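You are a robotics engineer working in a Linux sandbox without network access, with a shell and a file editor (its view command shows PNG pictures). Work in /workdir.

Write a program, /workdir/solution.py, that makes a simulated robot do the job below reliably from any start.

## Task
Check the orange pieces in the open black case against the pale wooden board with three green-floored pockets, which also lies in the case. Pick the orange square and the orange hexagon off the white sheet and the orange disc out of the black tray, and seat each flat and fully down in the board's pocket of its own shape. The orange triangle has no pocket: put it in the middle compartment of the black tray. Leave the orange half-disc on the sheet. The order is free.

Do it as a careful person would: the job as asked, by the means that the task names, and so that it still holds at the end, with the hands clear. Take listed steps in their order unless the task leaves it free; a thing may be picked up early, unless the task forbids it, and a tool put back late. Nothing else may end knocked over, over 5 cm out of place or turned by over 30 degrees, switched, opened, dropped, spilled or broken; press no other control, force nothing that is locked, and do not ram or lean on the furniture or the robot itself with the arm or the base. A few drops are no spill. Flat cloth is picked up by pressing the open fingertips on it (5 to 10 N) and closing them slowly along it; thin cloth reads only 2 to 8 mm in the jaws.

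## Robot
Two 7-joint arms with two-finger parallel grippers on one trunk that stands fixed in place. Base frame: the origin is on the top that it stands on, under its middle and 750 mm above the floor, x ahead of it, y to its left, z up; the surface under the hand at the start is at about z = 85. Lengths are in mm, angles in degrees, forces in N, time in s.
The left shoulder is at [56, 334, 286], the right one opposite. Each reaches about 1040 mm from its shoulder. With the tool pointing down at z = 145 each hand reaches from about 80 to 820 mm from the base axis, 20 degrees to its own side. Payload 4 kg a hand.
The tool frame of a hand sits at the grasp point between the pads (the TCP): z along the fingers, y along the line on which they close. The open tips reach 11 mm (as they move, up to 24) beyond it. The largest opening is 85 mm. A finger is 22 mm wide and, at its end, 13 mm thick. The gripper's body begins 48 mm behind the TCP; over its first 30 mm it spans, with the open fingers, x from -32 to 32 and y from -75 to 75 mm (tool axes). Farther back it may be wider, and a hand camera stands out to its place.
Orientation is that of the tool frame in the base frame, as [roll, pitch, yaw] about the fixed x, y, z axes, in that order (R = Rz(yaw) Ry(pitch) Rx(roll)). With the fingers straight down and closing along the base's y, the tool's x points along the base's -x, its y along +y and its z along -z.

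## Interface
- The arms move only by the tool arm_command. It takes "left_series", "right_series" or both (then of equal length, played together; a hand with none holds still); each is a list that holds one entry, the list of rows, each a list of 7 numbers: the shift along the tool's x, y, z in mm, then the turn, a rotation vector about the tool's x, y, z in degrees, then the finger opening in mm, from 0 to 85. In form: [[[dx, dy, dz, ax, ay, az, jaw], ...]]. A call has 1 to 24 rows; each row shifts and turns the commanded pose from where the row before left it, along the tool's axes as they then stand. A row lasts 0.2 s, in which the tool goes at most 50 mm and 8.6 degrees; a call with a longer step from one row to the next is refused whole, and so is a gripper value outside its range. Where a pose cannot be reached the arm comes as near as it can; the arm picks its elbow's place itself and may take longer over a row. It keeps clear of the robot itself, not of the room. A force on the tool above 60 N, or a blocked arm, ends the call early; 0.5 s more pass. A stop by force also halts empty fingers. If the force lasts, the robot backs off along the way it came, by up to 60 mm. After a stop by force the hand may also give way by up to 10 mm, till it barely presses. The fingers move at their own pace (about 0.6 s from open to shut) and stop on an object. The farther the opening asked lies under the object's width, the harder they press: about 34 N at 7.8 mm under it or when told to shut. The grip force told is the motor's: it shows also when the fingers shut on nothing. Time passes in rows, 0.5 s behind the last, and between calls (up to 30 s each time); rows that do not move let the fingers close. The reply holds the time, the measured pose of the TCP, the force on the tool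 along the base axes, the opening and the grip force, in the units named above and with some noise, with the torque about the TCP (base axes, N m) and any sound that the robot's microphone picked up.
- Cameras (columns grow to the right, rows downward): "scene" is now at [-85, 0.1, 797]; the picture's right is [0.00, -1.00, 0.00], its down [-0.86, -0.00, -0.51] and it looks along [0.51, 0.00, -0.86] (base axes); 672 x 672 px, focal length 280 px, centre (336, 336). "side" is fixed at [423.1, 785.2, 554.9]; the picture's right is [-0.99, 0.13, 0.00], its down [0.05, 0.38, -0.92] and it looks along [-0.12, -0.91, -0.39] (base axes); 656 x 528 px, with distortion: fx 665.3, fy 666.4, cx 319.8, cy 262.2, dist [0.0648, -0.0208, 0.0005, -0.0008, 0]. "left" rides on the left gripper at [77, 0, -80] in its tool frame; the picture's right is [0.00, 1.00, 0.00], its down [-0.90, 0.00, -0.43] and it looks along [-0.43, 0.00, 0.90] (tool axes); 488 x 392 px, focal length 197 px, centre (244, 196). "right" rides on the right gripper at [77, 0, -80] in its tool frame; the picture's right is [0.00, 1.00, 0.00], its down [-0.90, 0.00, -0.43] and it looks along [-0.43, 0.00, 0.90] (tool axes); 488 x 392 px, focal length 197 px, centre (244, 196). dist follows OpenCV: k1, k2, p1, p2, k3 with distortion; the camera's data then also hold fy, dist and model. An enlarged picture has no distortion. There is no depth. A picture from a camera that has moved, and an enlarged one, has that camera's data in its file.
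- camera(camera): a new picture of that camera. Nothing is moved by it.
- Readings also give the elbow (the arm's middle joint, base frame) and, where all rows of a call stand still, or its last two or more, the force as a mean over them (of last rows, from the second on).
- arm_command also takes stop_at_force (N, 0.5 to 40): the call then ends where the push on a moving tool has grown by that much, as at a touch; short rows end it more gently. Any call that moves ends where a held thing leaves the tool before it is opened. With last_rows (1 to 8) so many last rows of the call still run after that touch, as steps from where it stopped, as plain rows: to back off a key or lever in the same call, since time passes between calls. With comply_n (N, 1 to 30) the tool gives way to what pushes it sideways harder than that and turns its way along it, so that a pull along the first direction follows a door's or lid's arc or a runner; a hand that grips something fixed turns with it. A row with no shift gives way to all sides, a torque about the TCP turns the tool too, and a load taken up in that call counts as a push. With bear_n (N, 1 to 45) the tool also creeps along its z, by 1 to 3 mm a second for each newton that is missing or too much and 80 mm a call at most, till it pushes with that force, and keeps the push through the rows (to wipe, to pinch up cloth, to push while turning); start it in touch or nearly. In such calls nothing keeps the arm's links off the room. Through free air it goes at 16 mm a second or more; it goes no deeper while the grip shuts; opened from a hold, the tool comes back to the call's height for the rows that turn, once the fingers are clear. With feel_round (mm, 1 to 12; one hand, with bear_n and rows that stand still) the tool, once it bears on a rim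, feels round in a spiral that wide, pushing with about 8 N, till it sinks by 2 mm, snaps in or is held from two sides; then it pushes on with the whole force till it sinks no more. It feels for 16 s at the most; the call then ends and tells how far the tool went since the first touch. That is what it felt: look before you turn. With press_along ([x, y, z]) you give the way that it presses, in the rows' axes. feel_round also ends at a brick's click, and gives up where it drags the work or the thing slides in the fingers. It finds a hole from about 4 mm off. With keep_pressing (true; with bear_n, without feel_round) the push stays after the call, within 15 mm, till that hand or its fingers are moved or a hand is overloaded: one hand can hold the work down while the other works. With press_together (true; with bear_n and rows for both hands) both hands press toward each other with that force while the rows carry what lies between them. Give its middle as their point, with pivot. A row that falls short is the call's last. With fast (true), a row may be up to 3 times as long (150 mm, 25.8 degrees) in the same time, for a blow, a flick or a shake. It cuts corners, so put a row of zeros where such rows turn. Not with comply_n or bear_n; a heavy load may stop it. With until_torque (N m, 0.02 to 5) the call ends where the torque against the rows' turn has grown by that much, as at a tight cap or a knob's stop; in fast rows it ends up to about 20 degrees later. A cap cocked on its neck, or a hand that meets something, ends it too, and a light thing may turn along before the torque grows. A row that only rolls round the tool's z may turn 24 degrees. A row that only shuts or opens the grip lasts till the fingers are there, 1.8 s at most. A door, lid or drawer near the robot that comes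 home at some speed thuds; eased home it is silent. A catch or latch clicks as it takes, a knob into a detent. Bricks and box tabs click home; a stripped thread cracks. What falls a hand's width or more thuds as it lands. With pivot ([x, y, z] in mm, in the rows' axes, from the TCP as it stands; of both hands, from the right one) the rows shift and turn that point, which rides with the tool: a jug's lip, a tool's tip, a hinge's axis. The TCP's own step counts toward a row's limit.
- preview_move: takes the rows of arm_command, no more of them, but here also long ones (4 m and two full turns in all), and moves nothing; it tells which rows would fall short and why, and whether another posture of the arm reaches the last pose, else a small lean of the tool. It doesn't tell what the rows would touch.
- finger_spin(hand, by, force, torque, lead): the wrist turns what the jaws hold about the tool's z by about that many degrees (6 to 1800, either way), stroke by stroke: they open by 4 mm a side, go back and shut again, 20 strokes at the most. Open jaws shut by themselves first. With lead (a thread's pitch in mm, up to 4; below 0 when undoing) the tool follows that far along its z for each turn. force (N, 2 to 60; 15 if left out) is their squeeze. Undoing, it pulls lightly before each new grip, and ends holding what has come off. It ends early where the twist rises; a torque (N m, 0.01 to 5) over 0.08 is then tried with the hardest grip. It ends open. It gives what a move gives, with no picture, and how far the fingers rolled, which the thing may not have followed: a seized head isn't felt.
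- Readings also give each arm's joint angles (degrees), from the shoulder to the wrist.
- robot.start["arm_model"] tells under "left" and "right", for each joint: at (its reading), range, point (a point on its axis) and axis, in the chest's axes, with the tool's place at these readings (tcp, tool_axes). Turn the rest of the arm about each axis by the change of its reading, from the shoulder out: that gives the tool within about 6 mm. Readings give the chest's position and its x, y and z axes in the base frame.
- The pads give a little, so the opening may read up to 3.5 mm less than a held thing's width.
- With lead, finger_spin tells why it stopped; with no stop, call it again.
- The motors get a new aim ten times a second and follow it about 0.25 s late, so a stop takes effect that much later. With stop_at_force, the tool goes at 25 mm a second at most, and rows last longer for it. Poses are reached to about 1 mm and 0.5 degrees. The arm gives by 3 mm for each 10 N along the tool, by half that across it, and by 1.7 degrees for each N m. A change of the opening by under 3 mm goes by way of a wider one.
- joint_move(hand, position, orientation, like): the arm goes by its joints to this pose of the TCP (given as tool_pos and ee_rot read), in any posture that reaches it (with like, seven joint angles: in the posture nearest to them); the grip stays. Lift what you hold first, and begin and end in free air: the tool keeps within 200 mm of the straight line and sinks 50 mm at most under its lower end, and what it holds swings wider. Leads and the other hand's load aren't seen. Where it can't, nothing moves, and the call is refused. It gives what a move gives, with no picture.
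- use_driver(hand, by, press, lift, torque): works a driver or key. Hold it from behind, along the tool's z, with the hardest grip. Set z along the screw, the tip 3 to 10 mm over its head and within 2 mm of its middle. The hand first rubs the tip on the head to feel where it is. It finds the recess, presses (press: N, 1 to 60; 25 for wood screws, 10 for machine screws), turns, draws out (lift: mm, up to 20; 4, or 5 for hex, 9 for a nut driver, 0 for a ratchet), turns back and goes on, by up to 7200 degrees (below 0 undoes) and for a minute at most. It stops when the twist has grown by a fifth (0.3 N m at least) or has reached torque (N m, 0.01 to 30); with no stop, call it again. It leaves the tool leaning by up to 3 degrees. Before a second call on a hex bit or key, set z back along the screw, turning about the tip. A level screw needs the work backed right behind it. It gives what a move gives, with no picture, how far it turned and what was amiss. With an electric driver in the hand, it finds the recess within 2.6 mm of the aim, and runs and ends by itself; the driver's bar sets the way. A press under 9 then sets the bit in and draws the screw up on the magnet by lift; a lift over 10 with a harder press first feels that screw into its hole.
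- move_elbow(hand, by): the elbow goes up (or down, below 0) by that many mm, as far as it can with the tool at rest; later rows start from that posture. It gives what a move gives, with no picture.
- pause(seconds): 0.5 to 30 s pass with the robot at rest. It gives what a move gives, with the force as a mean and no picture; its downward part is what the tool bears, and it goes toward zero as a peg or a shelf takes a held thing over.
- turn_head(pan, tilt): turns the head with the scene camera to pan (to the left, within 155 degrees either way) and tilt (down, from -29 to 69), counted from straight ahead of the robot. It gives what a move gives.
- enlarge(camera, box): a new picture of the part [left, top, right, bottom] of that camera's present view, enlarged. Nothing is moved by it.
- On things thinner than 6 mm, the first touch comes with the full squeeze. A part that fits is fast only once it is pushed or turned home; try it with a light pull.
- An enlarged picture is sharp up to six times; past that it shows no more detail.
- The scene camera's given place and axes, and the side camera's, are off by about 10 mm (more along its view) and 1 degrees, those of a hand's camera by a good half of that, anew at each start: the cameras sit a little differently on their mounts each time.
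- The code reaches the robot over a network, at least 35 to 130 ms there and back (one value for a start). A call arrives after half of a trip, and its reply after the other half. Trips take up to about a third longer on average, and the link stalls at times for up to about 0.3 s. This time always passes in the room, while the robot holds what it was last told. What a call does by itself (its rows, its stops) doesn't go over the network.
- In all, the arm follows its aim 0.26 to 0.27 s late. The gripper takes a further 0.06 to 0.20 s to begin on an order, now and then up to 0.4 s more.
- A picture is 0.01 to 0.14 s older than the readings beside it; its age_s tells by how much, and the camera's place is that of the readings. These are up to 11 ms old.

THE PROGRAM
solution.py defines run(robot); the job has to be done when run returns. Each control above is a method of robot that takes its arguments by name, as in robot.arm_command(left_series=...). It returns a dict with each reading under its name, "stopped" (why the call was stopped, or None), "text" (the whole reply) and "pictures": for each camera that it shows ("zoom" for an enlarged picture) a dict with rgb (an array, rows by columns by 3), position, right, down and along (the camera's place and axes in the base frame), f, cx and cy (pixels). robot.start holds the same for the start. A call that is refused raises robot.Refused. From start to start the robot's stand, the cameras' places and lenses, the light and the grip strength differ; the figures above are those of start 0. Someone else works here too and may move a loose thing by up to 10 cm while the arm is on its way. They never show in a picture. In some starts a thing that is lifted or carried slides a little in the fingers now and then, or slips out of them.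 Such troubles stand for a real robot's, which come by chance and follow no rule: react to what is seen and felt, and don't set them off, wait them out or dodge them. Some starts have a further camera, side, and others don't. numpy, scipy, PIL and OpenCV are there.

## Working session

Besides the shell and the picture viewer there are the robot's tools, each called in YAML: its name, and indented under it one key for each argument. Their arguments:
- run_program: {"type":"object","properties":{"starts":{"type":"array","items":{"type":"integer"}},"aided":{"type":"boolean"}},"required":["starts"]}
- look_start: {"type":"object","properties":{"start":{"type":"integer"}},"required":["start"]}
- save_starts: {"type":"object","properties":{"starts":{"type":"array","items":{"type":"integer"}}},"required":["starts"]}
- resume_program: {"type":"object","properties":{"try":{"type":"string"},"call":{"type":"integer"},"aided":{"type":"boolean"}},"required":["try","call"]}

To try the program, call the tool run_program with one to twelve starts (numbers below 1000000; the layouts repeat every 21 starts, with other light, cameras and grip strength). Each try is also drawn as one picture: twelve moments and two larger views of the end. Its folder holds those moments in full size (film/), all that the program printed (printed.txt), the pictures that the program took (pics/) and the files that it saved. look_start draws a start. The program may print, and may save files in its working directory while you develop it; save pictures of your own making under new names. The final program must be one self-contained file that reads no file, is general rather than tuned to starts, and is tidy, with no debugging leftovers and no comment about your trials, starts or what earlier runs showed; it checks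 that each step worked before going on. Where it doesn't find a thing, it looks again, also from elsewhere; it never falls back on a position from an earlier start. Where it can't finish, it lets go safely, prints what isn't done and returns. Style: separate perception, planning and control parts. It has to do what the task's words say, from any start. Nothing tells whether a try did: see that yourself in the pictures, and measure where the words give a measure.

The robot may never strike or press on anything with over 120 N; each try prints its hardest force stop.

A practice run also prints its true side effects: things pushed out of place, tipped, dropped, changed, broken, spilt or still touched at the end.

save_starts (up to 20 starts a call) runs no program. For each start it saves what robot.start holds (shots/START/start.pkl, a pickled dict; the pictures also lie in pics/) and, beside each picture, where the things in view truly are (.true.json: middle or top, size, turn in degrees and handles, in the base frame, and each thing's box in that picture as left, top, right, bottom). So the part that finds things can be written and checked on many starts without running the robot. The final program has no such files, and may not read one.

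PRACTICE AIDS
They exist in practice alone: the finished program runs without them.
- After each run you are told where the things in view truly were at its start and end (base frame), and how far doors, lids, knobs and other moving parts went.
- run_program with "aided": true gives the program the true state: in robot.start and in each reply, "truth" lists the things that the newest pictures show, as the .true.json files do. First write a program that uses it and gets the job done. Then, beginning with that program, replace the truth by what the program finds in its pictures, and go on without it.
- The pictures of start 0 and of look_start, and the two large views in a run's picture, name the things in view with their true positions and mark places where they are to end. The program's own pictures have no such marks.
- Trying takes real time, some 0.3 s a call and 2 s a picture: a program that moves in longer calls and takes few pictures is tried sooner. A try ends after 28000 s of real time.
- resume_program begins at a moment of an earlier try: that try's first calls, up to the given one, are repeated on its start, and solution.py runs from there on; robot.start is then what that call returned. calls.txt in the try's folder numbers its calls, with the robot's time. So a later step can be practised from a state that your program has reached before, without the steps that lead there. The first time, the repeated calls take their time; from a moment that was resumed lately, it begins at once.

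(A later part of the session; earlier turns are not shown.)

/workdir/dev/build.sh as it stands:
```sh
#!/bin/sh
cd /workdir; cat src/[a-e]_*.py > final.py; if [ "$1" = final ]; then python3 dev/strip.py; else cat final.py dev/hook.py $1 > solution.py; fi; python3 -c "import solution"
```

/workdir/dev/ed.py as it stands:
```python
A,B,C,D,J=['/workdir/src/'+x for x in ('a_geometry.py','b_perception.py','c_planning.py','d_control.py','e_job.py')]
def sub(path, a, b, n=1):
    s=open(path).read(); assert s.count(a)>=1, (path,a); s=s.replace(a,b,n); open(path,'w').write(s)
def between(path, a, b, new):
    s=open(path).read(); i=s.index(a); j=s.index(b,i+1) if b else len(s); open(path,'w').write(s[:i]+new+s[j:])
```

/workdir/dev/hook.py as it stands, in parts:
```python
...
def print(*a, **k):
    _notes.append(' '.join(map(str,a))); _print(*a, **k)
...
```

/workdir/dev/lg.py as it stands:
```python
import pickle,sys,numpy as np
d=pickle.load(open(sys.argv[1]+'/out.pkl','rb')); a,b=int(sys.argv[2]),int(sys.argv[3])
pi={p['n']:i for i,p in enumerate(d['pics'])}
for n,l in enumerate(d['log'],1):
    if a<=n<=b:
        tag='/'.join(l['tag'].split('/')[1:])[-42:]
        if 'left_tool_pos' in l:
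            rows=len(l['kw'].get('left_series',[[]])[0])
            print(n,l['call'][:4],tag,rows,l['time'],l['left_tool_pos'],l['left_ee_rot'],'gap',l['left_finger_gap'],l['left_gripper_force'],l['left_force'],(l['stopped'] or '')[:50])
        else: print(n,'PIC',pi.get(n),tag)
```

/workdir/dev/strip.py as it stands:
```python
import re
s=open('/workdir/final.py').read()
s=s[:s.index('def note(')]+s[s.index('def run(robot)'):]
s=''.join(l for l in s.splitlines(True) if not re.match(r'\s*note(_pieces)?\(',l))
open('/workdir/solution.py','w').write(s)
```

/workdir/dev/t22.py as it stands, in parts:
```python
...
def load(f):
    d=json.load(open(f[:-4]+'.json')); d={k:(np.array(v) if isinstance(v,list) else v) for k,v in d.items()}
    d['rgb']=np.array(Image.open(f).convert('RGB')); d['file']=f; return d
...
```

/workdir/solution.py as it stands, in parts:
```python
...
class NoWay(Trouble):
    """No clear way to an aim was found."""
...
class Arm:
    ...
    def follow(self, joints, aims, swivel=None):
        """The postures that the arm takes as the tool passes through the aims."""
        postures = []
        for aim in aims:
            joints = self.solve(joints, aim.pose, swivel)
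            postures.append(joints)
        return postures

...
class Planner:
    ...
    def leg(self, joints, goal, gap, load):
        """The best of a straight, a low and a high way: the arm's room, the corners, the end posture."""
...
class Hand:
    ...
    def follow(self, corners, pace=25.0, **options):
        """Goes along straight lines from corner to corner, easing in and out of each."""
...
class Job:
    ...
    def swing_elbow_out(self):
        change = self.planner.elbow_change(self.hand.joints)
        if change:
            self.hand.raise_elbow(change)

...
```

run_program:
  starts: [76,78,83,63]
  aided: true

```text
start 76: the program ran to its end; ended at 438 s after 271 calls; force stops 0; side effects: none; picture: runs/028_start76/film.png
truly, at the start (base frame, mm): triangle piece middle [460.0, 105.0, 91.0], turned -90.0 degrees; sorting tray middle compartment top [568.0, 52.0, 88.0], turned -90.0 degrees; square piece middle [381.0, 75.0, 91.0], turned -123.0 degrees; shape board square pocket top [229.0, 140.0, 91.0], turned -90.0 degrees; disc piece middle [571.0, 119.0, 92.0], turned -90.0 degrees; shape board disc pocket top [229.0, 70.0, 91.0], turned -90.0 degrees; hexagon piece middle [349.0, -10.0, 91.0], turned -90.0 degrees; shape board hexagon pocket top [229.0, 0.0, 91.0], turned -90.0 degrees; dimmer knob middle [439.0, -127.0, 377.0], turned to 180.0 degrees (shut 0.0, open 270.0); light dimmer middle [422.0, -123.0, 377.0], turned to 0.0 degrees (shut 0.0, open 50.0); ribbon cable middle [421.0, 386.0, 119.0], turned to 0.0 degrees (shut -70.0, open 70.0); ribbon cable middle [436.0, 376.0, 107.0], turned to -0.0 degrees (shut -70.0, open 70.0); ribbon cable middle [428.0, 330.0, 92.0], turned to 0.0 degrees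 (shut -70.0, open 70.0); black supply lead middle [390.0, 376.0, 111.0]; ribbon cable middle [450.0, 421.0, 121.0], turned to 0.0 degrees (shut -70.0, open 70.0); red supply lead middle [385.0, 377.0, 109.0]
truly, at the end (base frame, mm): triangle piece middle [567.0, 46.0, 92.0], turned -88.0 degrees; sorting tray middle compartment top [568.0, 52.0, 88.0], turned -90.0 degrees; square piece middle [229.0, 140.0, 94.0], turned -180.0 degrees; shape board square pocket top [229.0, 140.0, 91.0], turned -90.0 degrees; disc piece middle [227.0, 69.0, 94.0], turned -112.0 degrees; shape board disc pocket top [229.0, 70.0, 91.0], turned -90.0 degrees; hexagon piece middle [230.0, -1.0, 94.0], turned -90.0 degrees; shape board hexagon pocket top [229.0, 0.0, 91.0], turned -90.0 degrees; barrel plug middle [374.0, 322.0, 91.0], turned -93.0 degrees; ribbon cable middle [428.0, 330.0, 92.0], turned to 0.0 degrees (shut -70.0, open 70.0); black supply lead middle [390.0, 376.0, 111.0]; red supply lead middle [385.0, 377.0, 109.0]; ribbon cable middle [421.0, 386.0, 119.0], turned to 0.0 degrees (shut -70.0, open 70.0); ribbon cable middle [436.0, 376.0, 107.0], turned to -0.0 degrees (shut -70.0, open 70.0); dimmer knob middle [439.0, -127.0, 377.0], turned to 180.0 degrees (shut 0.0, open 270.0); light dimmer middle [422.0, -123.0, 377.0], turned to 0.0 degrees (shut 0.0, open 50.0)
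truly, parts that move: dimmer knob turns from 0 (shut) to 270 (open) degrees: 180 at the start, 180 to 180 on the way, 180 at the end; light dimmer turns from 0 (shut) to 50 (open) degrees: 0 at the start, 0 to 0 on the way, 0 at the end; ribbon cable turns from -70 (shut) to 70 (open) degrees: 0 at the start, 0 to 0 on the way, 0 at the end; ribbon cable turns from -70 (shut) to 70 (open) degrees: -0 at the start, -0 to -0 on the way, -0 at the end; ribbon cable turns from -70 (shut) to 70 (open) degrees: 0 at the start, 0 to 0 on the way, 0 at the end; ribbon cable turns from -70 (shut) to 70 (open) degrees: 0 at the start, 0 to 0 on the way, 0 at the end; carrying handle turns from 0 (shut) to 90 (open) degrees: -0 at the start, -0 to -0 on the way, -0 at the end; right latch lever turns from 0 (shut) to 110 (open) degrees: -0 at the start, -0 to -0 on the way, -0 at the end
Looking again: the left arm was stopped: stopped in row 9 (left hand): the held thing left the tool; the commanded pose is now the measured one.
Looking again: the left arm was stopped: stopped in row 10 (left hand): the held thing left the tool; the commanded pose is now the measured one.
Done: all four pieces are in place, and the half-disc is on the sheet.
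cpu 50 time 438.4 calls 271 pics 68

start 78: the program ran to its end; ended at 403 s after 270 calls; force stops 0; side effects: none; picture: runs/028_start78/film.png
truly, at the start (base frame, mm): triangle piece middle [460.0, 55.0, 91.0], turned -90.0 degrees; sorting tray middle compartment top [568.0, 2.0, 88.0], turned -90.0 degrees; square piece middle [381.0, 25.0, 91.0], turned -123.0 degrees; shape board square pocket top [229.0, 90.0, 91.0], turned -90.0 degrees; disc piece middle [571.0, 69.0, 92.0], turned -90.0 degrees; shape board disc pocket top [229.0, 20.0, 91.0], turned -90.0 degrees; hexagon piece middle [349.0, -60.0, 91.0], turned -90.0 degrees; shape board hexagon pocket top [229.0, -50.0, 91.0], turned -90.0 degrees; dimmer knob middle [439.0, -177.0, 377.0], turned to 180.0 degrees (shut 0.0, open 270.0); light dimmer middle [422.0, -173.0, 377.0], turned to 0.0 degrees (shut 0.0, open 50.0); focus ring middle [400.0, 0.0, 526.0], turned to 0.0 degrees (shut -60.0, open 60.0); ribbon cable middle [421.0, 336.0, 119.0], turned to 0.0 degrees (shut -70.0, open 70.0); black supply lead middle [390.0, 326.0, 111.0]; red supply lead middle [385.0, 327.0, 109.0]; ribbon cable middle [436.0, 326.0, 107.0], turned to -0.0 degrees (shut -70.0, open 70.0); barrel plug middle [374.0, 272.0, 91.0], turned -93.0 degrees
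truly, at the end (base frame, mm): triangle piece middle [567.0, -4.0, 92.0], turned -89.0 degrees; sorting tray middle compartment top [568.0, 2.0, 88.0], turned -90.0 degrees; square piece middle [229.0, 91.0, 94.0], turned -180.0 degrees; shape board square pocket top [229.0, 90.0, 91.0], turned -90.0 degrees; disc piece middle [229.0, 20.0, 94.0], turned -76.0 degrees; shape board disc pocket top [229.0, 20.0, 91.0], turned -90.0 degrees; hexagon piece middle [229.0, -51.0, 94.0], turned -91.0 degrees; shape board hexagon pocket top [229.0, -50.0, 91.0], turned -90.0 degrees; barrel plug middle [374.0, 272.0, 91.0], turned -93.0 degrees; ribbon cable middle [428.0, 280.0, 92.0], turned to 0.0 degrees (shut -70.0, open 70.0); black supply lead middle [390.0, 326.0, 111.0]; red supply lead middle [385.0, 327.0, 109.0]; ribbon cable middle [421.0, 336.0, 119.0], turned to 0.0 degrees (shut -70.0, open 70.0); ribbon cable middle [436.0, 326.0, 107.0], turned to -0.0 degrees (shut -70.0, open 70.0); dimmer knob middle [439.0, -177.0, 377.0], turned to 180.0 degrees (shut 0.0, open 270.0); light dimmer middle [422.0, -173.0, 377.0], turned to 0.0 degrees (shut 0.0, open 50.0)
truly, parts that move: dimmer knob turns from 0 (shut) to 270 (open) degrees: 180 at the start, 180 to 180 on the way, 180 at the end; light dimmer turns from 0 (shut) to 50 (open) degrees: 0 at the start, 0 to 0 on the way, 0 at the end; focus ring turns from -60 (shut) to 60 (open) degrees: 0 at the start, 0 to 0 on the way, 0 at the end; ribbon cable turns from -70 (shut) to 70 (open) degrees: 0 at the start, 0 to 0 on the way, 0 at the end; ribbon cable turns from -70 (shut) to 70 (open) degrees: -0 at the start, -0 to -0 on the way, -0 at the end; ribbon cable turns from -70 (shut) to 70 (open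) degrees: 0 at the start, 0 to 0 on the way, 0 at the end; carrying handle turns from 0 (shut) to 90 (open) degrees: -0 at the start, -0 to -0 on the way, -0 at the end; right latch lever turns from 0 (shut) to 110 (open) degrees: -0 at the start, -0 to -0 on the way, -0 at the end
Done: all four pieces are in place, and the half-disc is on the sheet.
cpu 44 time 403.0 calls 270 pics 64

start 83: the program ran to its end; ended at 419 s after 269 calls; force stops 0; side effects: none; picture: runs/028_start83/film.png
truly, at the start (base frame, mm): triangle piece middle [460.0, 55.0, 91.0], turned -90.0 degrees; sorting tray middle compartment top [568.0, 2.0, 88.0], turned -90.0 degrees; square piece middle [381.0, 25.0, 91.0], turned -123.0 degrees; shape board square pocket top [229.0, 90.0, 91.0], turned -90.0 degrees; disc piece middle [571.0, 69.0, 92.0], turned -90.0 degrees; shape board disc pocket top [229.0, 20.0, 91.0], turned -90.0 degrees; hexagon piece middle [349.0, -60.0, 91.0], turned -90.0 degrees; shape board hexagon pocket top [229.0, -50.0, 91.0], turned -90.0 degrees; dimmer knob middle [439.0, -177.0, 377.0], turned to 180.0 degrees (shut 0.0, open 270.0); light dimmer middle [422.0, -173.0, 377.0], turned to 0.0 degrees (shut 0.0, open 50.0); focus ring middle [400.0, 0.0, 526.0], turned to 0.0 degrees (shut -60.0, open 60.0); ribbon cable middle [421.0, 336.0, 119.0], turned to 0.0 degrees (shut -70.0, open 70.0); black supply lead middle [390.0, 326.0, 111.0]; red supply lead middle [385.0, 327.0, 109.0]; ribbon cable middle [428.0, 280.0, 92.0], turned to 0.0 degrees (shut -70.0, open 70.0); barrel plug middle [374.0, 272.0, 91.0], turned -93.0 degrees
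truly, at the end (base frame, mm): triangle piece middle [569.0, -5.0, 92.0], turned -89.0 degrees; sorting tray middle compartment top [568.0, 1.0, 88.0], turned -90.0 degrees; square piece middle [228.0, 90.0, 94.0], turned 90.0 degrees; shape board square pocket top [229.0, 90.0, 91.0], turned -90.0 degrees; disc piece middle [227.0, 18.0, 94.0], turned -30.0 degrees; shape board disc pocket top [228.0, 20.0, 91.0], turned -90.0 degrees; hexagon piece middle [228.0, -49.0, 94.0], turned -89.0 degrees; shape board hexagon pocket top [228.0, -50.0, 91.0], turned -90.0 degrees; barrel plug middle [374.0, 272.0, 91.0], turned -93.0 degrees; ribbon cable middle [428.0, 280.0, 92.0], turned to 0.0 degrees (shut -70.0, open 70.0); black supply lead middle [390.0, 326.0, 111.0]; red supply lead middle [385.0, 327.0, 109.0]; ribbon cable middle [421.0, 336.0, 119.0], turned to 0.0 degrees (shut -70.0, open 70.0); ribbon cable middle [436.0, 326.0, 107.0], turned to -0.0 degrees (shut -70.0, open 70.0); dimmer knob middle [439.0, -177.0, 377.0], turned to 180.0 degrees (shut 0.0, open 270.0); light dimmer middle [422.0, -173.0, 377.0], turned to 0.0 degrees (shut 0.0, open 50.0)
truly, parts that move: dimmer knob turns from 0 (shut) to 270 (open) degrees: 180 at the start, 180 to 180 on the way, 180 at the end; light dimmer turns from 0 (shut) to 50 (open) degrees: 0 at the start, 0 to 0 on the way, 0 at the end; focus ring turns from -60 (shut) to 60 (open) degrees: 0 at the start, 0 to 0 on the way, 0 at the end; ribbon cable turns from -70 (shut) to 70 (open) degrees: 0 at the start, 0 to 0 on the way, 0 at the end; ribbon cable turns from -70 (shut) to 70 (open) degrees: 0 at the start, 0 to 0 on the way, 0 at the end; ribbon cable turns from -70 (shut) to 70 (open) degrees: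 -0 at the start, -0 to -0 on the way, -0 at the end; ribbon cable turns from -70 (shut) to 70 (open) degrees: 0 at the start, 0 to 0 on the way, 0 at the end; carrying handle turns from 0 (shut) to 90 (open) degrees: -0 at the start, -0 to -0 on the way, -0 at the end
Looking again: the left arm was stopped: stopped in row 4 (left hand): the held thing left the tool; the commanded pose is now the measured one.
Done: all four pieces are in place, and the half-disc is on the sheet.
cpu 45 time 419.0 calls 269 pics 63

start 63: the program ran to its end; ended at 508 s after 301 calls; force stops 0; side effects: none; picture: runs/028_start63/film.png
truly, at the start (base frame, mm): triangle piece middle [510.0, 55.0, 91.0], turned -90.0 degrees; sorting tray middle compartment top [618.0, 2.0, 88.0], turned -90.0 degrees; square piece middle [431.0, 25.0, 91.0], turned -123.0 degrees; shape board square pocket top [279.0, 90.0, 91.0], turned -90.0 degrees; disc piece middle [621.0, 69.0, 92.0], turned -90.0 degrees; shape board disc pocket top [279.0, 20.0, 91.0], turned -90.0 degrees; hexagon piece middle [399.0, -60.0, 91.0], turned -90.0 degrees; shape board hexagon pocket top [279.0, -50.0, 91.0], turned -90.0 degrees; light dimmer middle [472.0, -173.0, 377.0], turned to 0.0 degrees (shut 0.0, open 50.0); dimmer knob middle [489.0, -177.0, 377.0], turned to 180.0 degrees (shut 0.0, open 270.0); focus ring middle [450.0, 0.0, 526.0], turned to 0.0 degrees (shut -60.0, open 60.0); black thumb screw middle [428.0, -149.0, 104.0], turned to -0.0 degrees (shut 0.0, open 180.0); stop button rim middle [289.0, -146.0, 104.0], turned to -0.0 degrees (shut 0.0, open 50.0); emergency stop button middle [289.0, -146.0, 104.0], slid to -0.0 (shut 0.0, open 4.0); wooden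 shape board middle [279.0, 20.0, 90.0], turned -90.0 degrees; white sheet middle [449.0, 0.0, 87.0], turned -90.0 degrees
truly, at the end (base frame, mm): triangle piece middle [618.0, -4.0, 92.0], turned -90.0 degrees; sorting tray middle compartment top [618.0, 2.0, 88.0], turned -90.0 degrees; square piece middle [279.0, 90.0, 94.0], turned 179.0 degrees; shape board square pocket top [279.0, 90.0, 91.0], turned -90.0 degrees; disc piece middle [280.0, 20.0, 94.0], turned -31.0 degrees; shape board disc pocket top [279.0, 20.0, 91.0], turned -90.0 degrees; hexagon piece middle [280.0, -51.0, 94.0], turned -31.0 degrees; shape board hexagon pocket top [278.0, -50.0, 91.0], turned -90.0 degrees; wooden shape board middle [279.0, 20.0, 90.0], turned -90.0 degrees; white sheet middle [449.0, 0.0, 87.0], turned -90.0 degrees; carrying handle middle [219.0, 115.0, 39.0], turned to -0.0 degrees (shut 0.0, open 90.0); barrel plug middle [424.0, 272.0, 91.0], turned -93.0 degrees; semicircle piece middle [487.0, -24.0, 91.0], turned 37.0 degrees; right latch lever middle [221.0, -45.0, 72.0], turned to -0.0 degrees (shut 0.0, open 110.0); left latch lever middle [221.0, 275.0, 72.0], turned to -0.0 degrees (shut 0.0, open 110.0); light dimmer middle [472.0, -173.0, 377.0], turned to 0.0 degrees (shut 0.0, open 50.0)
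truly, parts that move: light dimmer turns from 0 (shut) to 50 (open) degrees: 0 at the start, 0 to 0 on the way, 0 at the end; dimmer knob turns from 0 (shut) to 270 (open) degrees: 180 at the start, 180 to 180 on the way, 180 at the end; focus ring turns from -60 (shut) to 60 (open) degrees: 0 at the start, 0 to 0 on the way, 0 at the end; black thumb screw turns from 0 (shut) to 180 (open) degrees: -0 at the start, -0 to -0 on the way, -0 at the end; stop button rim turns from 0 (shut) to 50 (open) degrees: -0 at the start, -0 to -0 on the way, -0 at the end; emergency stop button slides from 0 (shut) to 4 (open) mm: -0 at the start, -0 to -0 on the way, -0 at the end; ribbon cable turns from -70 (shut) to 70 (open) degrees: 0 at the start, 0 to 0 on the way, 0 at the end; ribbon cable turns from -70 (shut) to 70 (open) degrees: 0 at the start, 0 to 0 on the way, 0 at the end
Looking again: the left arm was stopped: stopped in row 3 (left hand): the held thing left the tool; the commanded pose is now the measured one.
While drawing back: no clear way for the hand.
Done: all four pieces are in place, and the half-disc is on the sheet.
cpu 58 time 508.1 calls 301 pics 71
```

```bash
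cd /workdir && cat > dev/t42.py <<'E'
import sys,glob,pickle,re
for d in sorted(glob.glob(f'runs/{sys.argv[1]}_*')):
    D=pickle.load(open(d+'/out.pkl','rb')); L=open(d+'/notes.txt').read().splitlines(); print(d)
    def truth(call,name):
        for l in D['log'][:call][::-1]:
            for t in l.get('truth') or []:
                if t['name'].startswith(name+' piece'): return t.get('middle')
    for i,l in enumerate(L):
        if 'DOUBT' in l:
            w=l.split(); s=f"  {w[2]:8s} doubt {w[3]:5s} oh {w[4]:>6s} tilt {w[5]:>5s} ok {w[6]:5s}"
            if float(w[4])>5: continue
            if i+2<len(L) and 'inspected' in L[i+1]: s+=' -> '+' '.join(L[i+2].split()[-4:])
            print(s,truth(int(w[0].split('/')[0]),w[2]))
        if 'GRASP' in l or 'SLIDE' in l or 'again' in l or 'While' in l: print('    ',l[:70])
E
python dev/t42.py 028; python dev/lg.py runs/028_start63 290 302 | cut -c1-200
```

```text
runs/028_start63
      60/16  GRASP square 236.92 -20 0 10 0.0
      77/19  GRASP hexagon 329.76 -20 0 10 0.0
      98/22  GRASP triangle 239.96 -10 0 10 0.0
     123/27  GRASP disc 270.29 0 2 7 22.07
  disc     doubt True  oh  -0.92 tilt   0.0 ok True  -> 95.5] 17.9 0.0 True None
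  square   doubt True  oh   0.24 tilt  1.13 ok False -> 97.9] -0.61 1.82 False None
  hexagon  doubt True  oh   0.81 tilt   5.1 ok False -> 97.4] 0.05 5.82 False None
     190/43  GRASP square 179.39 0 0 10 17.21
     Looking again: the left arm was stopped: stopped in row 3 (left hand):
  disc     doubt True  oh   -0.9 tilt   0.0 ok True  -> 95.4] -41.58 0.0 True None
  square   doubt False oh  -1.39 tilt   0.0 ok True  None
  hexagon  doubt True  oh   0.83 tilt  5.25 ok False -> 96.7] 0.23 5.43 False None
     241/54  GRASP hexagon 270.23 0 0 7 42.67
  hexagon  doubt True  oh   -0.1 tilt   0.0 ok True  -> 95.5] -0.72 0.0 True None
  disc     doubt True  oh  -0.88 tilt   0.0 ok True  -> 95.4] 32.5 0.0 True None
  square   doubt False oh  -1.45 tilt   0.0 ok True  None
     While drawing back: no clear way for the hand.
runs/028_start76
      45/13  GRASP square 237.05 -20 0 10 0.0
      58/16  GRASP hexagon 330.05 -20 0 10 0.0
      80/19  GRASP triangle 240.06 -10 0 10 0.0
     110/24  GRASP disc 270.55 0 2 7 23.41
     Looking again: the left arm was stopped: stopped in row 9 (left hand):
  hexagon  doubt True  oh  -0.22 tilt   0.0 ok True  -> 95.8] 0.38 0.0 True None
  square   doubt True  oh   0.41 tilt  4.94 ok False -> 98.1] 0.18 4.63 False None
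     157/36  GRASP square 180.18 0 0 10 13.21
     178/42  GRASP disc 255.55 0 0 10 0.0
     Looking again: the left arm was stopped: stopped in row 10 (left hand)
  hexagon  doubt True  oh  -0.28 tilt   0.0 ok True  -> 95.7] 0.33 0.0 True None
  square   doubt False oh  -1.81 tilt  0.01 ok True  None
     214/51  GRASP disc 210.22 0 0 10 0.0
  hexagon  doubt True  oh  -0.21 tilt   0.0 ok True  -> 95.7] 0.39 0.0 True None
  disc     doubt True  oh  -0.43 tilt   0.0 ok True  -> 95.9] -0.54 0.0 True None
  square   doubt False oh  -1.79 tilt   0.0 ok True  None
runs/028_start78
      45/13  GRASP square 236.99 -20 0 10 0.0
      57/16  GRASP hexagon 330.05 -20 0 10 0.0
      77/19  GRASP triangle 240.08 -10 0 10 0.0
     106/24  GRASP disc 270.42 0 2 7 24.41
  disc     doubt True  oh   0.76 tilt  5.82 ok False -> 97.4] 10.38 5.91 False None
  square   doubt True  oh   0.23 tilt  5.38 ok False -> 97.8] -0.28 4.95 False None
  hexagon  doubt True  oh   0.23 tilt  6.39 ok False -> 98.1] -0.23 6.29 False None
     171/39  GRASP square 179.72 0 0 10 16.75
     200/45  GRASP hexagon 209.77 0 0 10 12.44
     226/51  GRASP disc 315.42 0 0 10 21.96
  hexagon  doubt True  oh  -0.73 tilt   0.0 ok True  -> 95.9] -0.7 0.0 True None
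  disc     doubt False oh  -1.11 tilt   0.0 ok True  None
  square   doubt False oh   -1.4 tilt  0.01 ok True  None
runs/028_start83
      48/15  GRASP square 237.04 -20 0 10 0.0
      60/18  GRASP hexagon 330.1 -20 0 10 0.0
      89/21  GRASP triangle 240.23 -10 0 10 0.0
     115/26  GRASP disc 270.47 0 2 7 23.53
  hexagon  doubt True  oh   0.16 tilt  6.33 ok False -> 97.7] -0.44 5.23 False None
  disc     doubt True  oh   1.15 tilt  5.22 ok False -> 97.9] 16.02 5.68 False None
  square   doubt True  oh   0.25 tilt  5.74 ok False -> 97.4] 0.34 5.4 False None
     178/41  GRASP square 270.34 0 0 7 31.51
     203/47  GRASP hexagon 209.56 0 0 10 23.06
     233/54  GRASP disc 255.47 0 -2 10 29.65
     Looking again: the left arm was stopped: stopped in row 4 (left hand):
  hexagon  doubt False oh  -1.01 tilt   0.0 ok True  None
  disc     doubt True  oh   0.03 tilt   0.0 ok True  -> 95.6] -18.56 0.0 True None
  square   doubt False oh  -1.74 tilt   0.0 ok True  None
290 move _travel/travel/swing_elbow_out/raise_elbow 0 489.9 [229.7, -73.6, 178.9] [-179.9, -4.9, -30.2] gap 85.3 0.0 [0.0, -0.1, -0.3] 
291 arm_ spect/pictures_of/try_travel/travel/follow 10 492.5 [231.4, -1.0, 171.4] [-179.9, -12.6, -60.0] gap 85.3 0.0 [-0.1, 0.2, 0.5] 
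292 move _travel/travel/swing_elbow_out/raise_elbow 0 493.7 [231.6, -1.0, 171.5] [-179.9, -12.6, -59.9] gap 85.3 0.0 [0.0, 0.1, -0.2] 
293 arm_ spect/pictures_of/try_travel/travel/follow 10 496.4 [235.4, 73.2, 167.3] [180.0, -20.3, -90.0] gap 85.3 0.0 [0.3, 0.5, 0.4] 
294 PIC 68 work_a_round/survey/inspect/pictures_of
295 move _travel/travel/swing_elbow_out/raise_elbow 0 498.3 [235.1, 73.7, 167.1] [-179.9, -20.2, -89.9] gap 85.3 0.1 [0.1, -0.6, 0.2] 
296 arm_ spect/pictures_of/try_travel/travel/follow 7 500.4 [325.4, 71.3, 165.7] [179.9, -19.8, -90.0] gap 85.3 0.0 [-0.5, -0.1, 0.0] 
297 PIC 69 work_a_round/survey/inspect/pictures_of
298 arm_ spect/pictures_of/try_travel/travel/follow 9 503.1 [233.7, 30.6, 185.2] [-180.0, 9.9, -90.1] gap 85.3 0.1 [-0.3, 0.0, -0.6] 
299 PIC 70 work_a_round/survey/inspect/pictures_of
300 move travel/swing_elbow_out/raise_elbow 0 505.6 [233.6, 30.6, 184.8] [179.9, 9.9, -90.1] gap 85.3 0.0 [-0.1, 0.3, 0.8] 
301 arm_ travel/follow 9 508.1 [335.1, 111.7, 225.8] [179.9, -0.8, -110.3] gap 85.3 0.0 [0.5, -0.3, -0.4] 
```

```bash
cd /workdir && python - <<'E'
import sys; sys.path.insert(0,'dev')
from ed import *
between(J,'    def travel(self, goal):','    def try_travel','''    def go_on_to(self, stop):
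        """Goes one leg of a route; gives whether it was clear."""
        hand = self.hand
        self.trail.append(hand.aim)
        self.swing_elbow_out()
        _, corners, _ = self.planner.leg(hand.joints, stop, hand.gap, self.load)
        if corners:
            hand.follow(corners)
        return bool(corners)

    def travel(self, goal):
        """Goes to the goal leg by leg, and plans anew where a leg turns out to be blocked."""
        for _ in range(3):
            route = self.planner.route(self.hand.joints, goal, self.hand.gap, self.load, self.trail[-2:])
            if all(self.go_on_to(stop) for stop in route):
                return
        raise NoWay("no clear way for the hand")

''')
E
sh dev/build.sh final && awk 'length>110' solution.py | wc -l && grep -c "note\|_Rec\|pickle" solution.py; cp solution.py dev/final_v6.py; sed -n '/def survey/,/def missing/p' solution.py
```

```text
0
0
    def survey(self):
        """Finds the board, the sheet, the tray and the pieces anew."""
        scene = self.scene
        pictures = list(self.pictures_of(scene.board, BOARD, 25, SURVEY_VIEWS, 2))
        if not pictures or not self.update_board(pictures):
            self.find_board_from_head()
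            raise Trouble("the board was not seen where it was")
        pictures += self.pictures_of(scene.sheet, SHEET, 25, SURVEY_VIEWS, 1)
        self.update_sheet(pictures[-1])
        pictures += self.update_tray()
        middle = scene.sheet.place(UP * THICKNESS)
        scene.pieces, patches = find_pieces(pictures, middle, 290, scene.resting_height)
        for kind, pose in list(scene.pieces.items()):
            if kind in TO_MOVE and scene.in_doubt(kind):
                self.inspect(pose.at, [kind])
        self.look_for_missing(patches)

    def missing(self):
```

run_program:
  starts: [85,86,87,88,89,90,91,92,93,94,95,96]
  aided: false

```text
start 85: the program ran to its end; ended at 313 s after 195 calls; force stops 0; side effects: none; picture: runs/029_start85/film.png
truly, at the start (base frame, mm): triangle piece middle [460.0, 105.0, 91.0], turned -90.0 degrees; sorting tray middle compartment top [568.0, 52.0, 88.0], turned -90.0 degrees; square piece middle [381.0, 75.0, 91.0], turned -123.0 degrees; shape board square pocket top [229.0, 140.0, 91.0], turned -90.0 degrees; disc piece middle [571.0, 119.0, 92.0], turned -90.0 degrees; shape board disc pocket top [229.0, 70.0, 91.0], turned -90.0 degrees; hexagon piece middle [349.0, -10.0, 91.0], turned -90.0 degrees; shape board hexagon pocket top [229.0, 0.0, 91.0], turned -90.0 degrees; light dimmer middle [422.0, -123.0, 377.0], turned to 0.0 degrees (shut 0.0, open 50.0); ribbon cable middle [421.0, 386.0, 119.0], turned to 0.0 degrees (shut -70.0, open 70.0); ribbon cable middle [436.0, 376.0, 107.0], turned to -0.0 degrees (shut -70.0, open 70.0); black supply lead middle [390.0, 376.0, 111.0]; ribbon cable middle [428.0, 330.0, 92.0], turned to 0.0 degrees (shut -70.0, open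 70.0); ribbon cable middle [450.0, 421.0, 121.0], turned to 0.0 degrees (shut -70.0, open 70.0); red supply lead middle [385.0, 377.0, 109.0]; barrel plug middle [374.0, 322.0, 91.0], turned -93.0 degrees
truly, at the end (base frame, mm): triangle piece middle [567.0, 46.0, 92.0], turned -90.0 degrees; sorting tray middle compartment top [568.0, 52.0, 88.0], turned -90.0 degrees; square piece middle [229.0, 141.0, 94.0], turned 180.0 degrees; shape board square pocket top [229.0, 140.0, 91.0], turned -90.0 degrees; disc piece middle [230.0, 70.0, 94.0], turned -32.0 degrees; shape board disc pocket top [229.0, 70.0, 91.0], turned -90.0 degrees; hexagon piece middle [229.0, 0.0, 94.0], turned -30.0 degrees; shape board hexagon pocket top [229.0, 0.0, 91.0], turned -90.0 degrees; barrel plug middle [374.0, 322.0, 91.0], turned -93.0 degrees; ribbon cable middle [428.0, 330.0, 92.0], turned to 0.0 degrees (shut -70.0, open 70.0); black supply lead middle [390.0, 376.0, 111.0]; red supply lead middle [385.0, 377.0, 109.0]; ribbon cable middle [421.0, 386.0, 119.0], turned to 0.0 degrees (shut -70.0, open 70.0); ribbon cable middle [436.0, 376.0, 107.0], turned to -0.0 degrees (shut -70.0, open 70.0); light dimmer middle [422.0, -123.0, 377.0], turned to 0.0 degrees (shut 0.0, open 50.0); ribbon cable middle [450.0, 421.0, 121.0], turned to 0.0 degrees (shut -70.0, open 70.0)
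truly, parts that move: light dimmer turns from 0 (shut) to 50 (open) degrees: 0 at the start, 0 to 0 on the way, 0 at the end; ribbon cable turns from -70 (shut) to 70 (open) degrees: 0 at the start, 0 to 0 on the way, 0 at the end; ribbon cable turns from -70 (shut) to 70 (open) degrees: -0 at the start, -0 to -0 on the way, -0 at the end; ribbon cable turns from -70 (shut) to 70 (open) degrees: 0 at the start, 0 to 0 on the way, 0 at the end; ribbon cable turns from -70 (shut) to 70 (open) degrees: 0 at the start, 0 to 0 on the way, 0 at the end; black thumb screw turns from 0 (shut) to 180 (open) degrees: -0 at the start, -0 to -0 on the way, -0 at the end; carrying handle turns from 0 (shut) to 90 (open) degrees: -0 at the start, -0 to -0 on the way, -0 at the end; left latch lever turns from 0 (shut) to 110 (open) degrees: -0 at the start, -0 to -0 on the way, -0 at the end
Looking again: the hexagon is not where it was expected.
Done: all four pieces are in place, and the half-disc is on the sheet.

start 86: the program ran to its end; ended at 306 s after 197 calls; force stops 0; side effects: none; picture: runs/029_start86/film.png
truly, at the start (base frame, mm): triangle piece middle [460.0, 55.0, 91.0], turned -90.0 degrees; sorting tray middle compartment top [568.0, 2.0, 88.0], turned -90.0 degrees; square piece middle [381.0, 25.0, 91.0], turned -123.0 degrees; shape board square pocket top [229.0, 90.0, 91.0], turned -90.0 degrees; disc piece middle [571.0, 69.0, 92.0], turned -90.0 degrees; shape board disc pocket top [229.0, 20.0, 91.0], turned -90.0 degrees; hexagon piece middle [349.0, -60.0, 91.0], turned -90.0 degrees; shape board hexagon pocket top [229.0, -50.0, 91.0], turned -90.0 degrees; dimmer knob middle [439.0, -177.0, 377.0], turned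 to 180.0 degrees (shut 0.0, open 270.0); light dimmer middle [422.0, -173.0, 377.0], turned to 0.0 degrees (shut 0.0, open 50.0); ribbon cable middle [421.0, 336.0, 119.0], turned to 0.0 degrees (shut -70.0, open 70.0); ribbon cable middle [436.0, 326.0, 107.0], turned to -0.0 degrees (shut -70.0, open 70.0); ribbon cable middle [450.0, 371.0, 121.0], turned to 0.0 degrees (shut -70.0, open 70.0); ribbon cable middle [428.0, 280.0, 92.0], turned to 0.0 degrees (shut -70.0, open 70.0); black supply lead middle [390.0, 326.0, 111.0]; red supply lead middle [385.0, 327.0, 109.0]
truly, at the end (base frame, mm): triangle piece middle [567.0, -4.0, 92.0], turned -90.0 degrees; sorting tray middle compartment top [568.0, 2.0, 88.0], turned -90.0 degrees; square piece middle [229.0, 91.0, 94.0], turned -90.0 degrees; shape board square pocket top [229.0, 90.0, 91.0], turned -90.0 degrees; disc piece middle [229.0, 20.0, 94.0], turned -78.0 degrees; shape board disc pocket top [229.0, 20.0, 91.0], turned -90.0 degrees; hexagon piece middle [229.0, -50.0, 94.0], turned -91.0 degrees; shape board hexagon pocket top [229.0, -50.0, 91.0], turned -90.0 degrees; barrel plug middle [374.0, 272.0, 91.0], turned -93.0 degrees; ribbon cable middle [428.0, 280.0, 92.0], turned to 0.0 degrees (shut -70.0, open 70.0); black supply lead middle [390.0, 326.0, 111.0]; red supply lead middle [385.0, 327.0, 109.0]; ribbon cable middle [421.0, 336.0, 119.0], turned to 0.0 degrees (shut -70.0, open 70.0); ribbon cable middle [436.0, 326.0, 107.0], turned to -0.0 degrees (shut -70.0, open 70.0); ribbon cable middle [450.0, 371.0, 121.0], turned to 0.0 degrees (shut -70.0, open 70.0); light dimmer middle [422.0, -173.0, 377.0], turned to 0.0 degrees (shut 0.0, open 50.0)
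truly, parts that move: dimmer knob turns from 0 (shut) to 270 (open) degrees: 180 at the start, 180 to 180 on the way, 180 at the end; light dimmer turns from 0 (shut) to 50 (open) degrees: 0 at the start, 0 to 0 on the way, 0 at the end; ribbon cable turns from -70 (shut) to 70 (open) degrees: 0 at the start, 0 to 0 on the way, 0 at the end; ribbon cable turns from -70 (shut) to 70 (open) degrees: -0 at the start, -0 to -0 on the way, -0 at the end; ribbon cable turns from -70 (shut) to 70 (open) degrees: 0 at the start, 0 to 0 on the way, 0 at the end; ribbon cable turns from -70 (shut) to 70 (open) degrees: 0 at the start, 0 to 0 on the way, 0 at the end; focus ring turns from -60 (shut) to 60 (open) degrees: 0 at the start, 0 to 0 on the way, 0 at the end; carrying handle turns from 0 (shut) to 90 (open) degrees: -0 at the start, -0 to -0 on the way, -0 at the end
Looking again: the square is not where it was expected.
Looking again: the left arm was stopped: stopped in row 10 (left hand): the held thing left the tool; the commanded pose is now the measured one.
Done: all four pieces are in place, and the half-disc is on the sheet.

start 87: the program ran to its end; ended at 294 s after 183 calls; force stops 0; side effects: none; picture: runs/029_start87/film.png
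truly, at the start (base frame, mm): triangle piece middle [509.0, 55.0, 91.0], turned -90.0 degrees; sorting tray middle compartment top [618.0, 2.0, 88.0], turned -90.0 degrees; square piece middle [431.0, 25.0, 91.0], turned -123.0 degrees; shape board square pocket top [279.0, 90.0, 91.0], turned -90.0 degrees; disc piece middle [621.0, 69.0, 92.0], turned -90.0 degrees; shape board disc pocket top [279.0, 20.0, 91.0], turned -90.0 degrees; hexagon piece middle [399.0, -60.0, 91.0], turned -90.0 degrees; shape board hexagon pocket top [279.0, -50.0, 91.0], turned -90.0 degrees; light dimmer middle [472.0, -173.0, 377.0], turned to 0.0 degrees (shut 0.0, open 50.0); dimmer knob middle [489.0, -177.0, 377.0], turned to 180.0 degrees (shut 0.0, open 270.0); focus ring middle [450.0, 0.0, 526.0], turned to 0.0 degrees (shut -60.0, open 60.0); stop button rim middle [289.0, -146.0, 104.0], turned to -0.0 degrees (shut 0.0, open 50.0); emergency stop button middle [289.0, -146.0, 104.0], slid to -0.0 (shut 0.0, open 4.0); black thumb screw middle [428.0, -149.0, 104.0], turned to -0.0 degrees (shut 0.0, open 180.0); barrel plug middle [424.0, 272.0, 91.0], turned -93.0 degrees; black supply lead middle [440.0, 326.0, 111.0]
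truly, at the end (base frame, mm): triangle piece middle [618.0, -4.0, 92.0], turned -90.0 degrees; sorting tray middle compartment top [618.0, 1.0, 88.0], turned -90.0 degrees; square piece middle [279.0, 91.0, 94.0], turned -180.0 degrees; shape board square pocket top [279.0, 90.0, 91.0], turned -90.0 degrees; disc piece middle [279.0, 19.0, 94.0], turned -32.0 degrees; shape board disc pocket top [279.0, 20.0, 91.0], turned -90.0 degrees; hexagon piece middle [279.0, -51.0, 94.0], turned -91.0 degrees; shape board hexagon pocket top [279.0, -50.0, 91.0], turned -90.0 degrees; barrel plug middle [424.0, 272.0, 91.0], turned -93.0 degrees; ribbon cable middle [478.0, 280.0, 92.0], turned to 0.0 degrees (shut -70.0, open 70.0); black supply lead middle [440.0, 326.0, 111.0]; red supply lead middle [435.0, 327.0, 109.0]; ribbon cable middle [471.0, 336.0, 119.0], turned to 0.0 degrees (shut -70.0, open 70.0); ribbon cable middle [485.0, 326.0, 107.0], turned to -0.0 degrees (shut -70.0, open 70.0); ribbon cable middle [500.0, 371.0, 121.0], turned to 0.0 degrees (shut -70.0, open 70.0); light dimmer middle [472.0, -173.0, 377.0], turned to 0.0 degrees (shut 0.0, open 50.0)
truly, parts that move: light dimmer turns from 0 (shut) to 50 (open) degrees: 0 at the start, 0 to 0 on the way, 0 at the end; dimmer knob turns from 0 (shut) to 270 (open) degrees: 180 at the start, 180 to 180 on the way, 180 at the end; focus ring turns from -60 (shut) to 60 (open) degrees: 0 at the start, 0 to 0 on the way, 0 at the end; stop button rim turns from 0 (shut) to 50 (open) degrees: -0 at the start, -0 to -0 on the way, -0 at the end; emergency stop button slides from 0 (shut) to 4 (open) mm: -0 at the start, -0 to -0 on the way, -0 at the end; black thumb screw turns from 0 (shut) to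 180 (open) degrees: -0 at the start, -0 to -0 on the way, -0 at the end; ribbon cable turns from -70 (shut) to 70 (open) degrees: 0 at the start, 0 to 0 on the way, 0 at the end; ribbon cable turns from -70 (shut) to 70 (open) degrees: -0 at the start, -0 to -0 on the way, -0 at the end
Done: all four pieces are in place, and the half-disc is on the sheet.

start 88: the program ran to its end; ended at 424 s after 260 calls; force stops 0; side effects: none; picture: runs/029_start88/film.png
truly, at the start (base frame, mm): triangle piece middle [460.0, 105.0, 91.0], turned -90.0 degrees; sorting tray middle compartment top [568.0, 52.0, 88.0], turned -90.0 degrees; square piece middle [381.0, 75.0, 91.0], turned -123.0 degrees; shape board square pocket top [229.0, 140.0, 91.0], turned -90.0 degrees; disc piece middle [571.0, 119.0, 92.0], turned -90.0 degrees; shape board disc pocket top [229.0, 70.0, 91.0], turned -90.0 degrees; hexagon piece middle [349.0, -10.0, 91.0], turned -90.0 degrees; shape board hexagon pocket top [229.0, 0.0, 91.0], turned -90.0 degrees; dimmer knob middle [439.0, -127.0, 377.0], turned to 180.0 degrees (shut 0.0, open 270.0); light dimmer middle [422.0, -123.0, 377.0], turned to 0.0 degrees (shut 0.0, open 50.0); black thumb screw middle [378.0, -99.0, 104.0], turned to -0.0 degrees (shut 0.0, open 180.0); ribbon cable middle [421.0, 386.0, 119.0], turned to 0.0 degrees (shut -70.0, open 70.0); ribbon cable middle [450.0, 421.0, 121.0], turned to 0.0 degrees (shut -70.0, open 70.0); ribbon cable middle [436.0, 376.0, 107.0], turned to -0.0 degrees (shut -70.0, open 70.0); black supply lead middle [390.0, 376.0, 111.0]; focus ring middle [400.0, 50.0, 526.0], turned to 0.0 degrees (shut -60.0, open 60.0)
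truly, at the end (base frame, mm): triangle piece middle [573.0, 55.0, 92.0], turned 31.0 degrees; sorting tray middle compartment top [568.0, 52.0, 88.0], turned -90.0 degrees; square piece middle [230.0, 140.0, 94.0], turned -180.0 degrees; shape board square pocket top [229.0, 140.0, 91.0], turned -90.0 degrees; disc piece middle [228.0, 70.0, 94.0], turned -124.0 degrees; shape board disc pocket top [229.0, 70.0, 91.0], turned -90.0 degrees; hexagon piece middle [229.0, -1.0, 94.0], turned -90.0 degrees; shape board hexagon pocket top [229.0, 0.0, 91.0], turned -90.0 degrees; barrel plug middle [374.0, 322.0, 91.0], turned -93.0 degrees; ribbon cable middle [428.0, 330.0, 92.0], turned to 0.0 degrees (shut -70.0, open 70.0); black supply lead middle [390.0, 376.0, 111.0]; red supply lead middle [385.0, 377.0, 109.0]; ribbon cable middle [421.0, 386.0, 119.0], turned to 0.0 degrees (shut -70.0, open 70.0); ribbon cable middle [436.0, 376.0, 107.0], turned to -0.0 degrees (shut -70.0, open 70.0); dimmer knob middle [439.0, -127.0, 377.0], turned to 180.0 degrees (shut 0.0, open 270.0); ribbon cable middle [450.0, 421.0, 121.0], turned to 0.0 degrees (shut -70.0, open 70.0)
truly, parts that move: dimmer knob turns from 0 (shut) to 270 (open) degrees: 180 at the start, 180 to 180 on the way, 180 at the end; light dimmer turns from 0 (shut) to 50 (open) degrees: 0 at the start, 0 to 0 on the way, 0 at the end; black thumb screw turns from 0 (shut) to 180 (open) degrees: -0 at the start, -0 to -0 on the way, -0 at the end; ribbon cable turns from -70 (shut) to 70 (open) degrees: 0 at the start, 0 to 0 on the way, 0 at the end; ribbon cable turns from -70 (shut) to 70 (open) degrees: 0 at the start, 0 to 0 on the way, 0 at the end; ribbon cable turns from -70 (shut) to 70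 (open) degrees: -0 at the start, -0 to -0 on the way, -0 at the end; focus ring turns from -60 (shut) to 60 (open) degrees: 0 at the start, 0 to 0 on the way, 0 at the end; ribbon cable turns from -70 (shut) to 70 (open) degrees: 0 at the start, 0 to 0 on the way, 0 at the end
Looking again: the triangle is not where it was expected.
Looking again: the left arm was stopped: stopped in row 11 (left hand): the held thing left the tool; the commanded pose is now the measured one.
Done: all four pieces are in place, and the half-disc is on the sheet.

start 89: the program ran to its end; ended at 279 s after 182 calls; force stops 0; side effects: none; picture: runs/029_start89/film.png
truly, at the start (base frame, mm): triangle piece middle [459.0, 55.0, 91.0], turned -90.0 degrees; sorting tray middle compartment top [568.0, 2.0, 88.0], turned -90.0 degrees; square piece middle [381.0, 25.0, 91.0], turned -123.0 degrees; shape board square pocket top [229.0, 90.0, 91.0], turned -90.0 degrees; disc piece middle [571.0, 69.0, 92.0], turned -90.0 degrees; shape board disc pocket top [229.0, 20.0, 91.0], turned -90.0 degrees; hexagon piece middle [349.0, -60.0, 91.0], turned -90.0 degrees; shape board hexagon pocket top [229.0, -50.0, 91.0], turned -90.0 degrees; dimmer knob middle [439.0, -177.0, 377.0], turned to 180.0 degrees (shut 0.0, open 270.0); light dimmer middle [422.0, -173.0, 377.0], turned to 0.0 degrees (shut 0.0, open 50.0); focus ring middle [400.0, 0.0, 526.0], turned to 0.0 degrees (shut -60.0, open 60.0); black thumb screw middle [378.0, -149.0, 104.0], turned to -0.0 degrees (shut 0.0, open 180.0); semicircle piece middle [437.0, -24.0, 91.0], turned 37.0 degrees; barrel plug middle [374.0, 272.0, 91.0], turned -93.0 degrees; white sheet middle [399.0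, 0.0, 87.0], turned -90.0 degrees; ribbon cable middle [428.0, 280.0, 92.0], turned to 0.0 degrees (shut -70.0, open 70.0)
truly, at the end (base frame, mm): triangle piece middle [566.0, -3.0, 92.0], turned -88.0 degrees; sorting tray middle compartment top [568.0, 1.0, 88.0], turned -90.0 degrees; square piece middle [230.0, 91.0, 94.0], turned 180.0 degrees; shape board square pocket top [229.0, 90.0, 91.0], turned -90.0 degrees; disc piece middle [229.0, 19.0, 94.0], turned -31.0 degrees; shape board disc pocket top [229.0, 20.0, 91.0], turned -90.0 degrees; hexagon piece middle [228.0, -50.0, 94.0], turned -90.0 degrees; shape board hexagon pocket top [229.0, -50.0, 91.0], turned -90.0 degrees; barrel plug middle [374.0, 272.0, 91.0], turned -93.0 degrees; ribbon cable middle [428.0, 280.0, 92.0], turned to 0.0 degrees (shut -70.0, open 70.0); black supply lead middle [390.0, 326.0, 111.0]; red supply lead middle [385.0, 327.0, 109.0]; ribbon cable middle [421.0, 336.0, 119.0], turned to 0.0 degrees (shut -70.0, open 70.0); ribbon cable middle [435.0, 326.0, 107.0], turned to -0.0 degrees (shut -70.0, open 70.0); dimmer knob middle [439.0, -177.0, 377.0], turned to 180.0 degrees (shut 0.0, open 270.0); light dimmer middle [422.0, -173.0, 377.0], turned to 0.0 degrees (shut 0.0, open 50.0)
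truly, parts that move: dimmer knob turns from 0 (shut) to 270 (open) degrees: 180 at the start, 180 to 180 on the way, 180 at the end; light dimmer turns from 0 (shut) to 50 (open) degrees: 0 at the start, 0 to 0 on the way, 0 at the end; focus ring turns from -60 (shut) to 60 (open) degrees: 0 at the start, 0 to 0 on the way, 0 at the end; black thumb screw turns from 0 (shut) to 180 (open) degrees: -0 at the start, -0 to -0 on the way, -0 at the end; ribbon cable turns from -70 (shut) to 70 (open) degrees: 0 at the start, 0 to 0 on the way, 0 at the end; ribbon cable turns from -70 (shut) to 70 (open) degrees: 0 at the start, 0 to 0 on the way, 0 at the end; ribbon cable turns from -70 (shut) to 70 (open) degrees: -0 at the start, -0 to -0 on the way, -0 at the end; ribbon cable turns from -70 (shut) to 70 (open) degrees: 0 at the start, 0 to 0 on the way, 0 at the end
Done: all four pieces are in place, and the half-disc is on the sheet.

start 90: the program ran to its end; ended at 283 s after 182 calls; force stops 0; side effects: none; picture: runs/029_start90/film.png
truly, at the start (base frame, mm): triangle piece middle [509.0, 55.0, 91.0], turned -90.0 degrees; sorting tray middle compartment top [618.0, 2.0, 88.0], turned -90.0 degrees; square piece middle [431.0, 25.0, 91.0], turned -123.0 degrees; shape board square pocket top [279.0, 90.0, 91.0], turned -90.0 degrees; disc piece middle [621.0, 69.0, 92.0], turned -90.0 degrees; shape board disc pocket top [279.0, 20.0, 91.0], turned -90.0 degrees; hexagon piece middle [399.0, -60.0, 91.0], turned -90.0 degrees; shape board hexagon pocket top [279.0, -50.0, 91.0], turned -90.0 degrees; light dimmer middle [472.0, -173.0, 377.0], turned to 0.0 degrees (shut 0.0, open 50.0); dimmer knob middle [489.0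, -177.0, 377.0], turned to 180.0 degrees (shut 0.0, open 270.0); focus ring middle [450.0, 0.0, 526.0], turned to 0.0 degrees (shut -60.0, open 60.0); black supply lead middle [440.0, 326.0, 111.0]; stop button rim middle [289.0, -146.0, 104.0], turned to -0.0 degrees (shut 0.0, open 50.0); emergency stop button middle [289.0, -146.0, 104.0], slid to -0.0 (shut 0.0, open 4.0); red supply lead middle [435.0, 327.0, 109.0]; black thumb screw middle [428.0, -149.0, 104.0], turned to -0.0 degrees (shut 0.0, open 180.0)
truly, at the end (base frame, mm): triangle piece middle [619.0, -6.0, 92.0], turned -89.0 degrees; sorting tray middle compartment top [618.0, 2.0, 88.0], turned -90.0 degrees; square piece middle [278.0, 90.0, 94.0], turned 180.0 degrees; shape board square pocket top [279.0, 90.0, 91.0], turned -90.0 degrees; disc piece middle [280.0, 20.0, 94.0], turned -31.0 degrees; shape board disc pocket top [279.0, 20.0, 91.0], turned -90.0 degrees; hexagon piece middle [278.0, -51.0, 94.0], turned -90.0 degrees; shape board hexagon pocket top [279.0, -50.0, 91.0], turned -90.0 degrees; barrel plug middle [424.0, 272.0, 91.0], turned -93.0 degrees; ribbon cable middle [478.0, 280.0, 92.0], turned to 0.0 degrees (shut -70.0, open 70.0); black supply lead middle [440.0, 326.0, 111.0]; red supply lead middle [435.0, 327.0, 109.0]; ribbon cable middle [471.0, 336.0, 119.0], turned to 0.0 degrees (shut -70.0, open 70.0); ribbon cable middle [485.0, 326.0, 107.0], turned to -0.0 degrees (shut -70.0, open 70.0); ribbon cable middle [500.0, 371.0, 121.0], turned to 0.0 degrees (shut -70.0, open 70.0); light dimmer middle [472.0, -173.0, 377.0], turned to 0.0 degrees (shut 0.0, open 50.0)
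truly, parts that move: light dimmer turns from 0 (shut) to 50 (open) degrees: 0 at the start, 0 to 0 on the way, 0 at the end; dimmer knob turns from 0 (shut) to 270 (open) degrees: 180 at the start, 180 to 180 on the way, 180 at the end; focus ring turns from -60 (shut) to 60 (open) degrees: 0 at the start, 0 to 0 on the way, 0 at the end; stop button rim turns from 0 (shut) to 50 (open) degrees: -0 at the start, -0 to -0 on the way, -0 at the end; emergency stop button slides from 0 (shut) to 4 (open) mm: -0 at the start, -0 to -0 on the way, -0 at the end; black thumb screw turns from 0 (shut) to 180 (open) degrees: -0 at the start, -0 to -0 on the way, -0 at the end; ribbon cable turns from -70 (shut) to 70 (open) degrees: 0 at the start, 0 to 0 on the way, 0 at the end; ribbon cable turns from -70 (shut) to 70 (open) degrees: 0 at the start, 0 to 0 on the way, 0 at the end
Done: all four pieces are in place, and the half-disc is on the sheet.

start 91: the program ran to its end; ended at 311 s after 189 calls; force stops 0; side effects: none; picture: runs/029_start91/film.png
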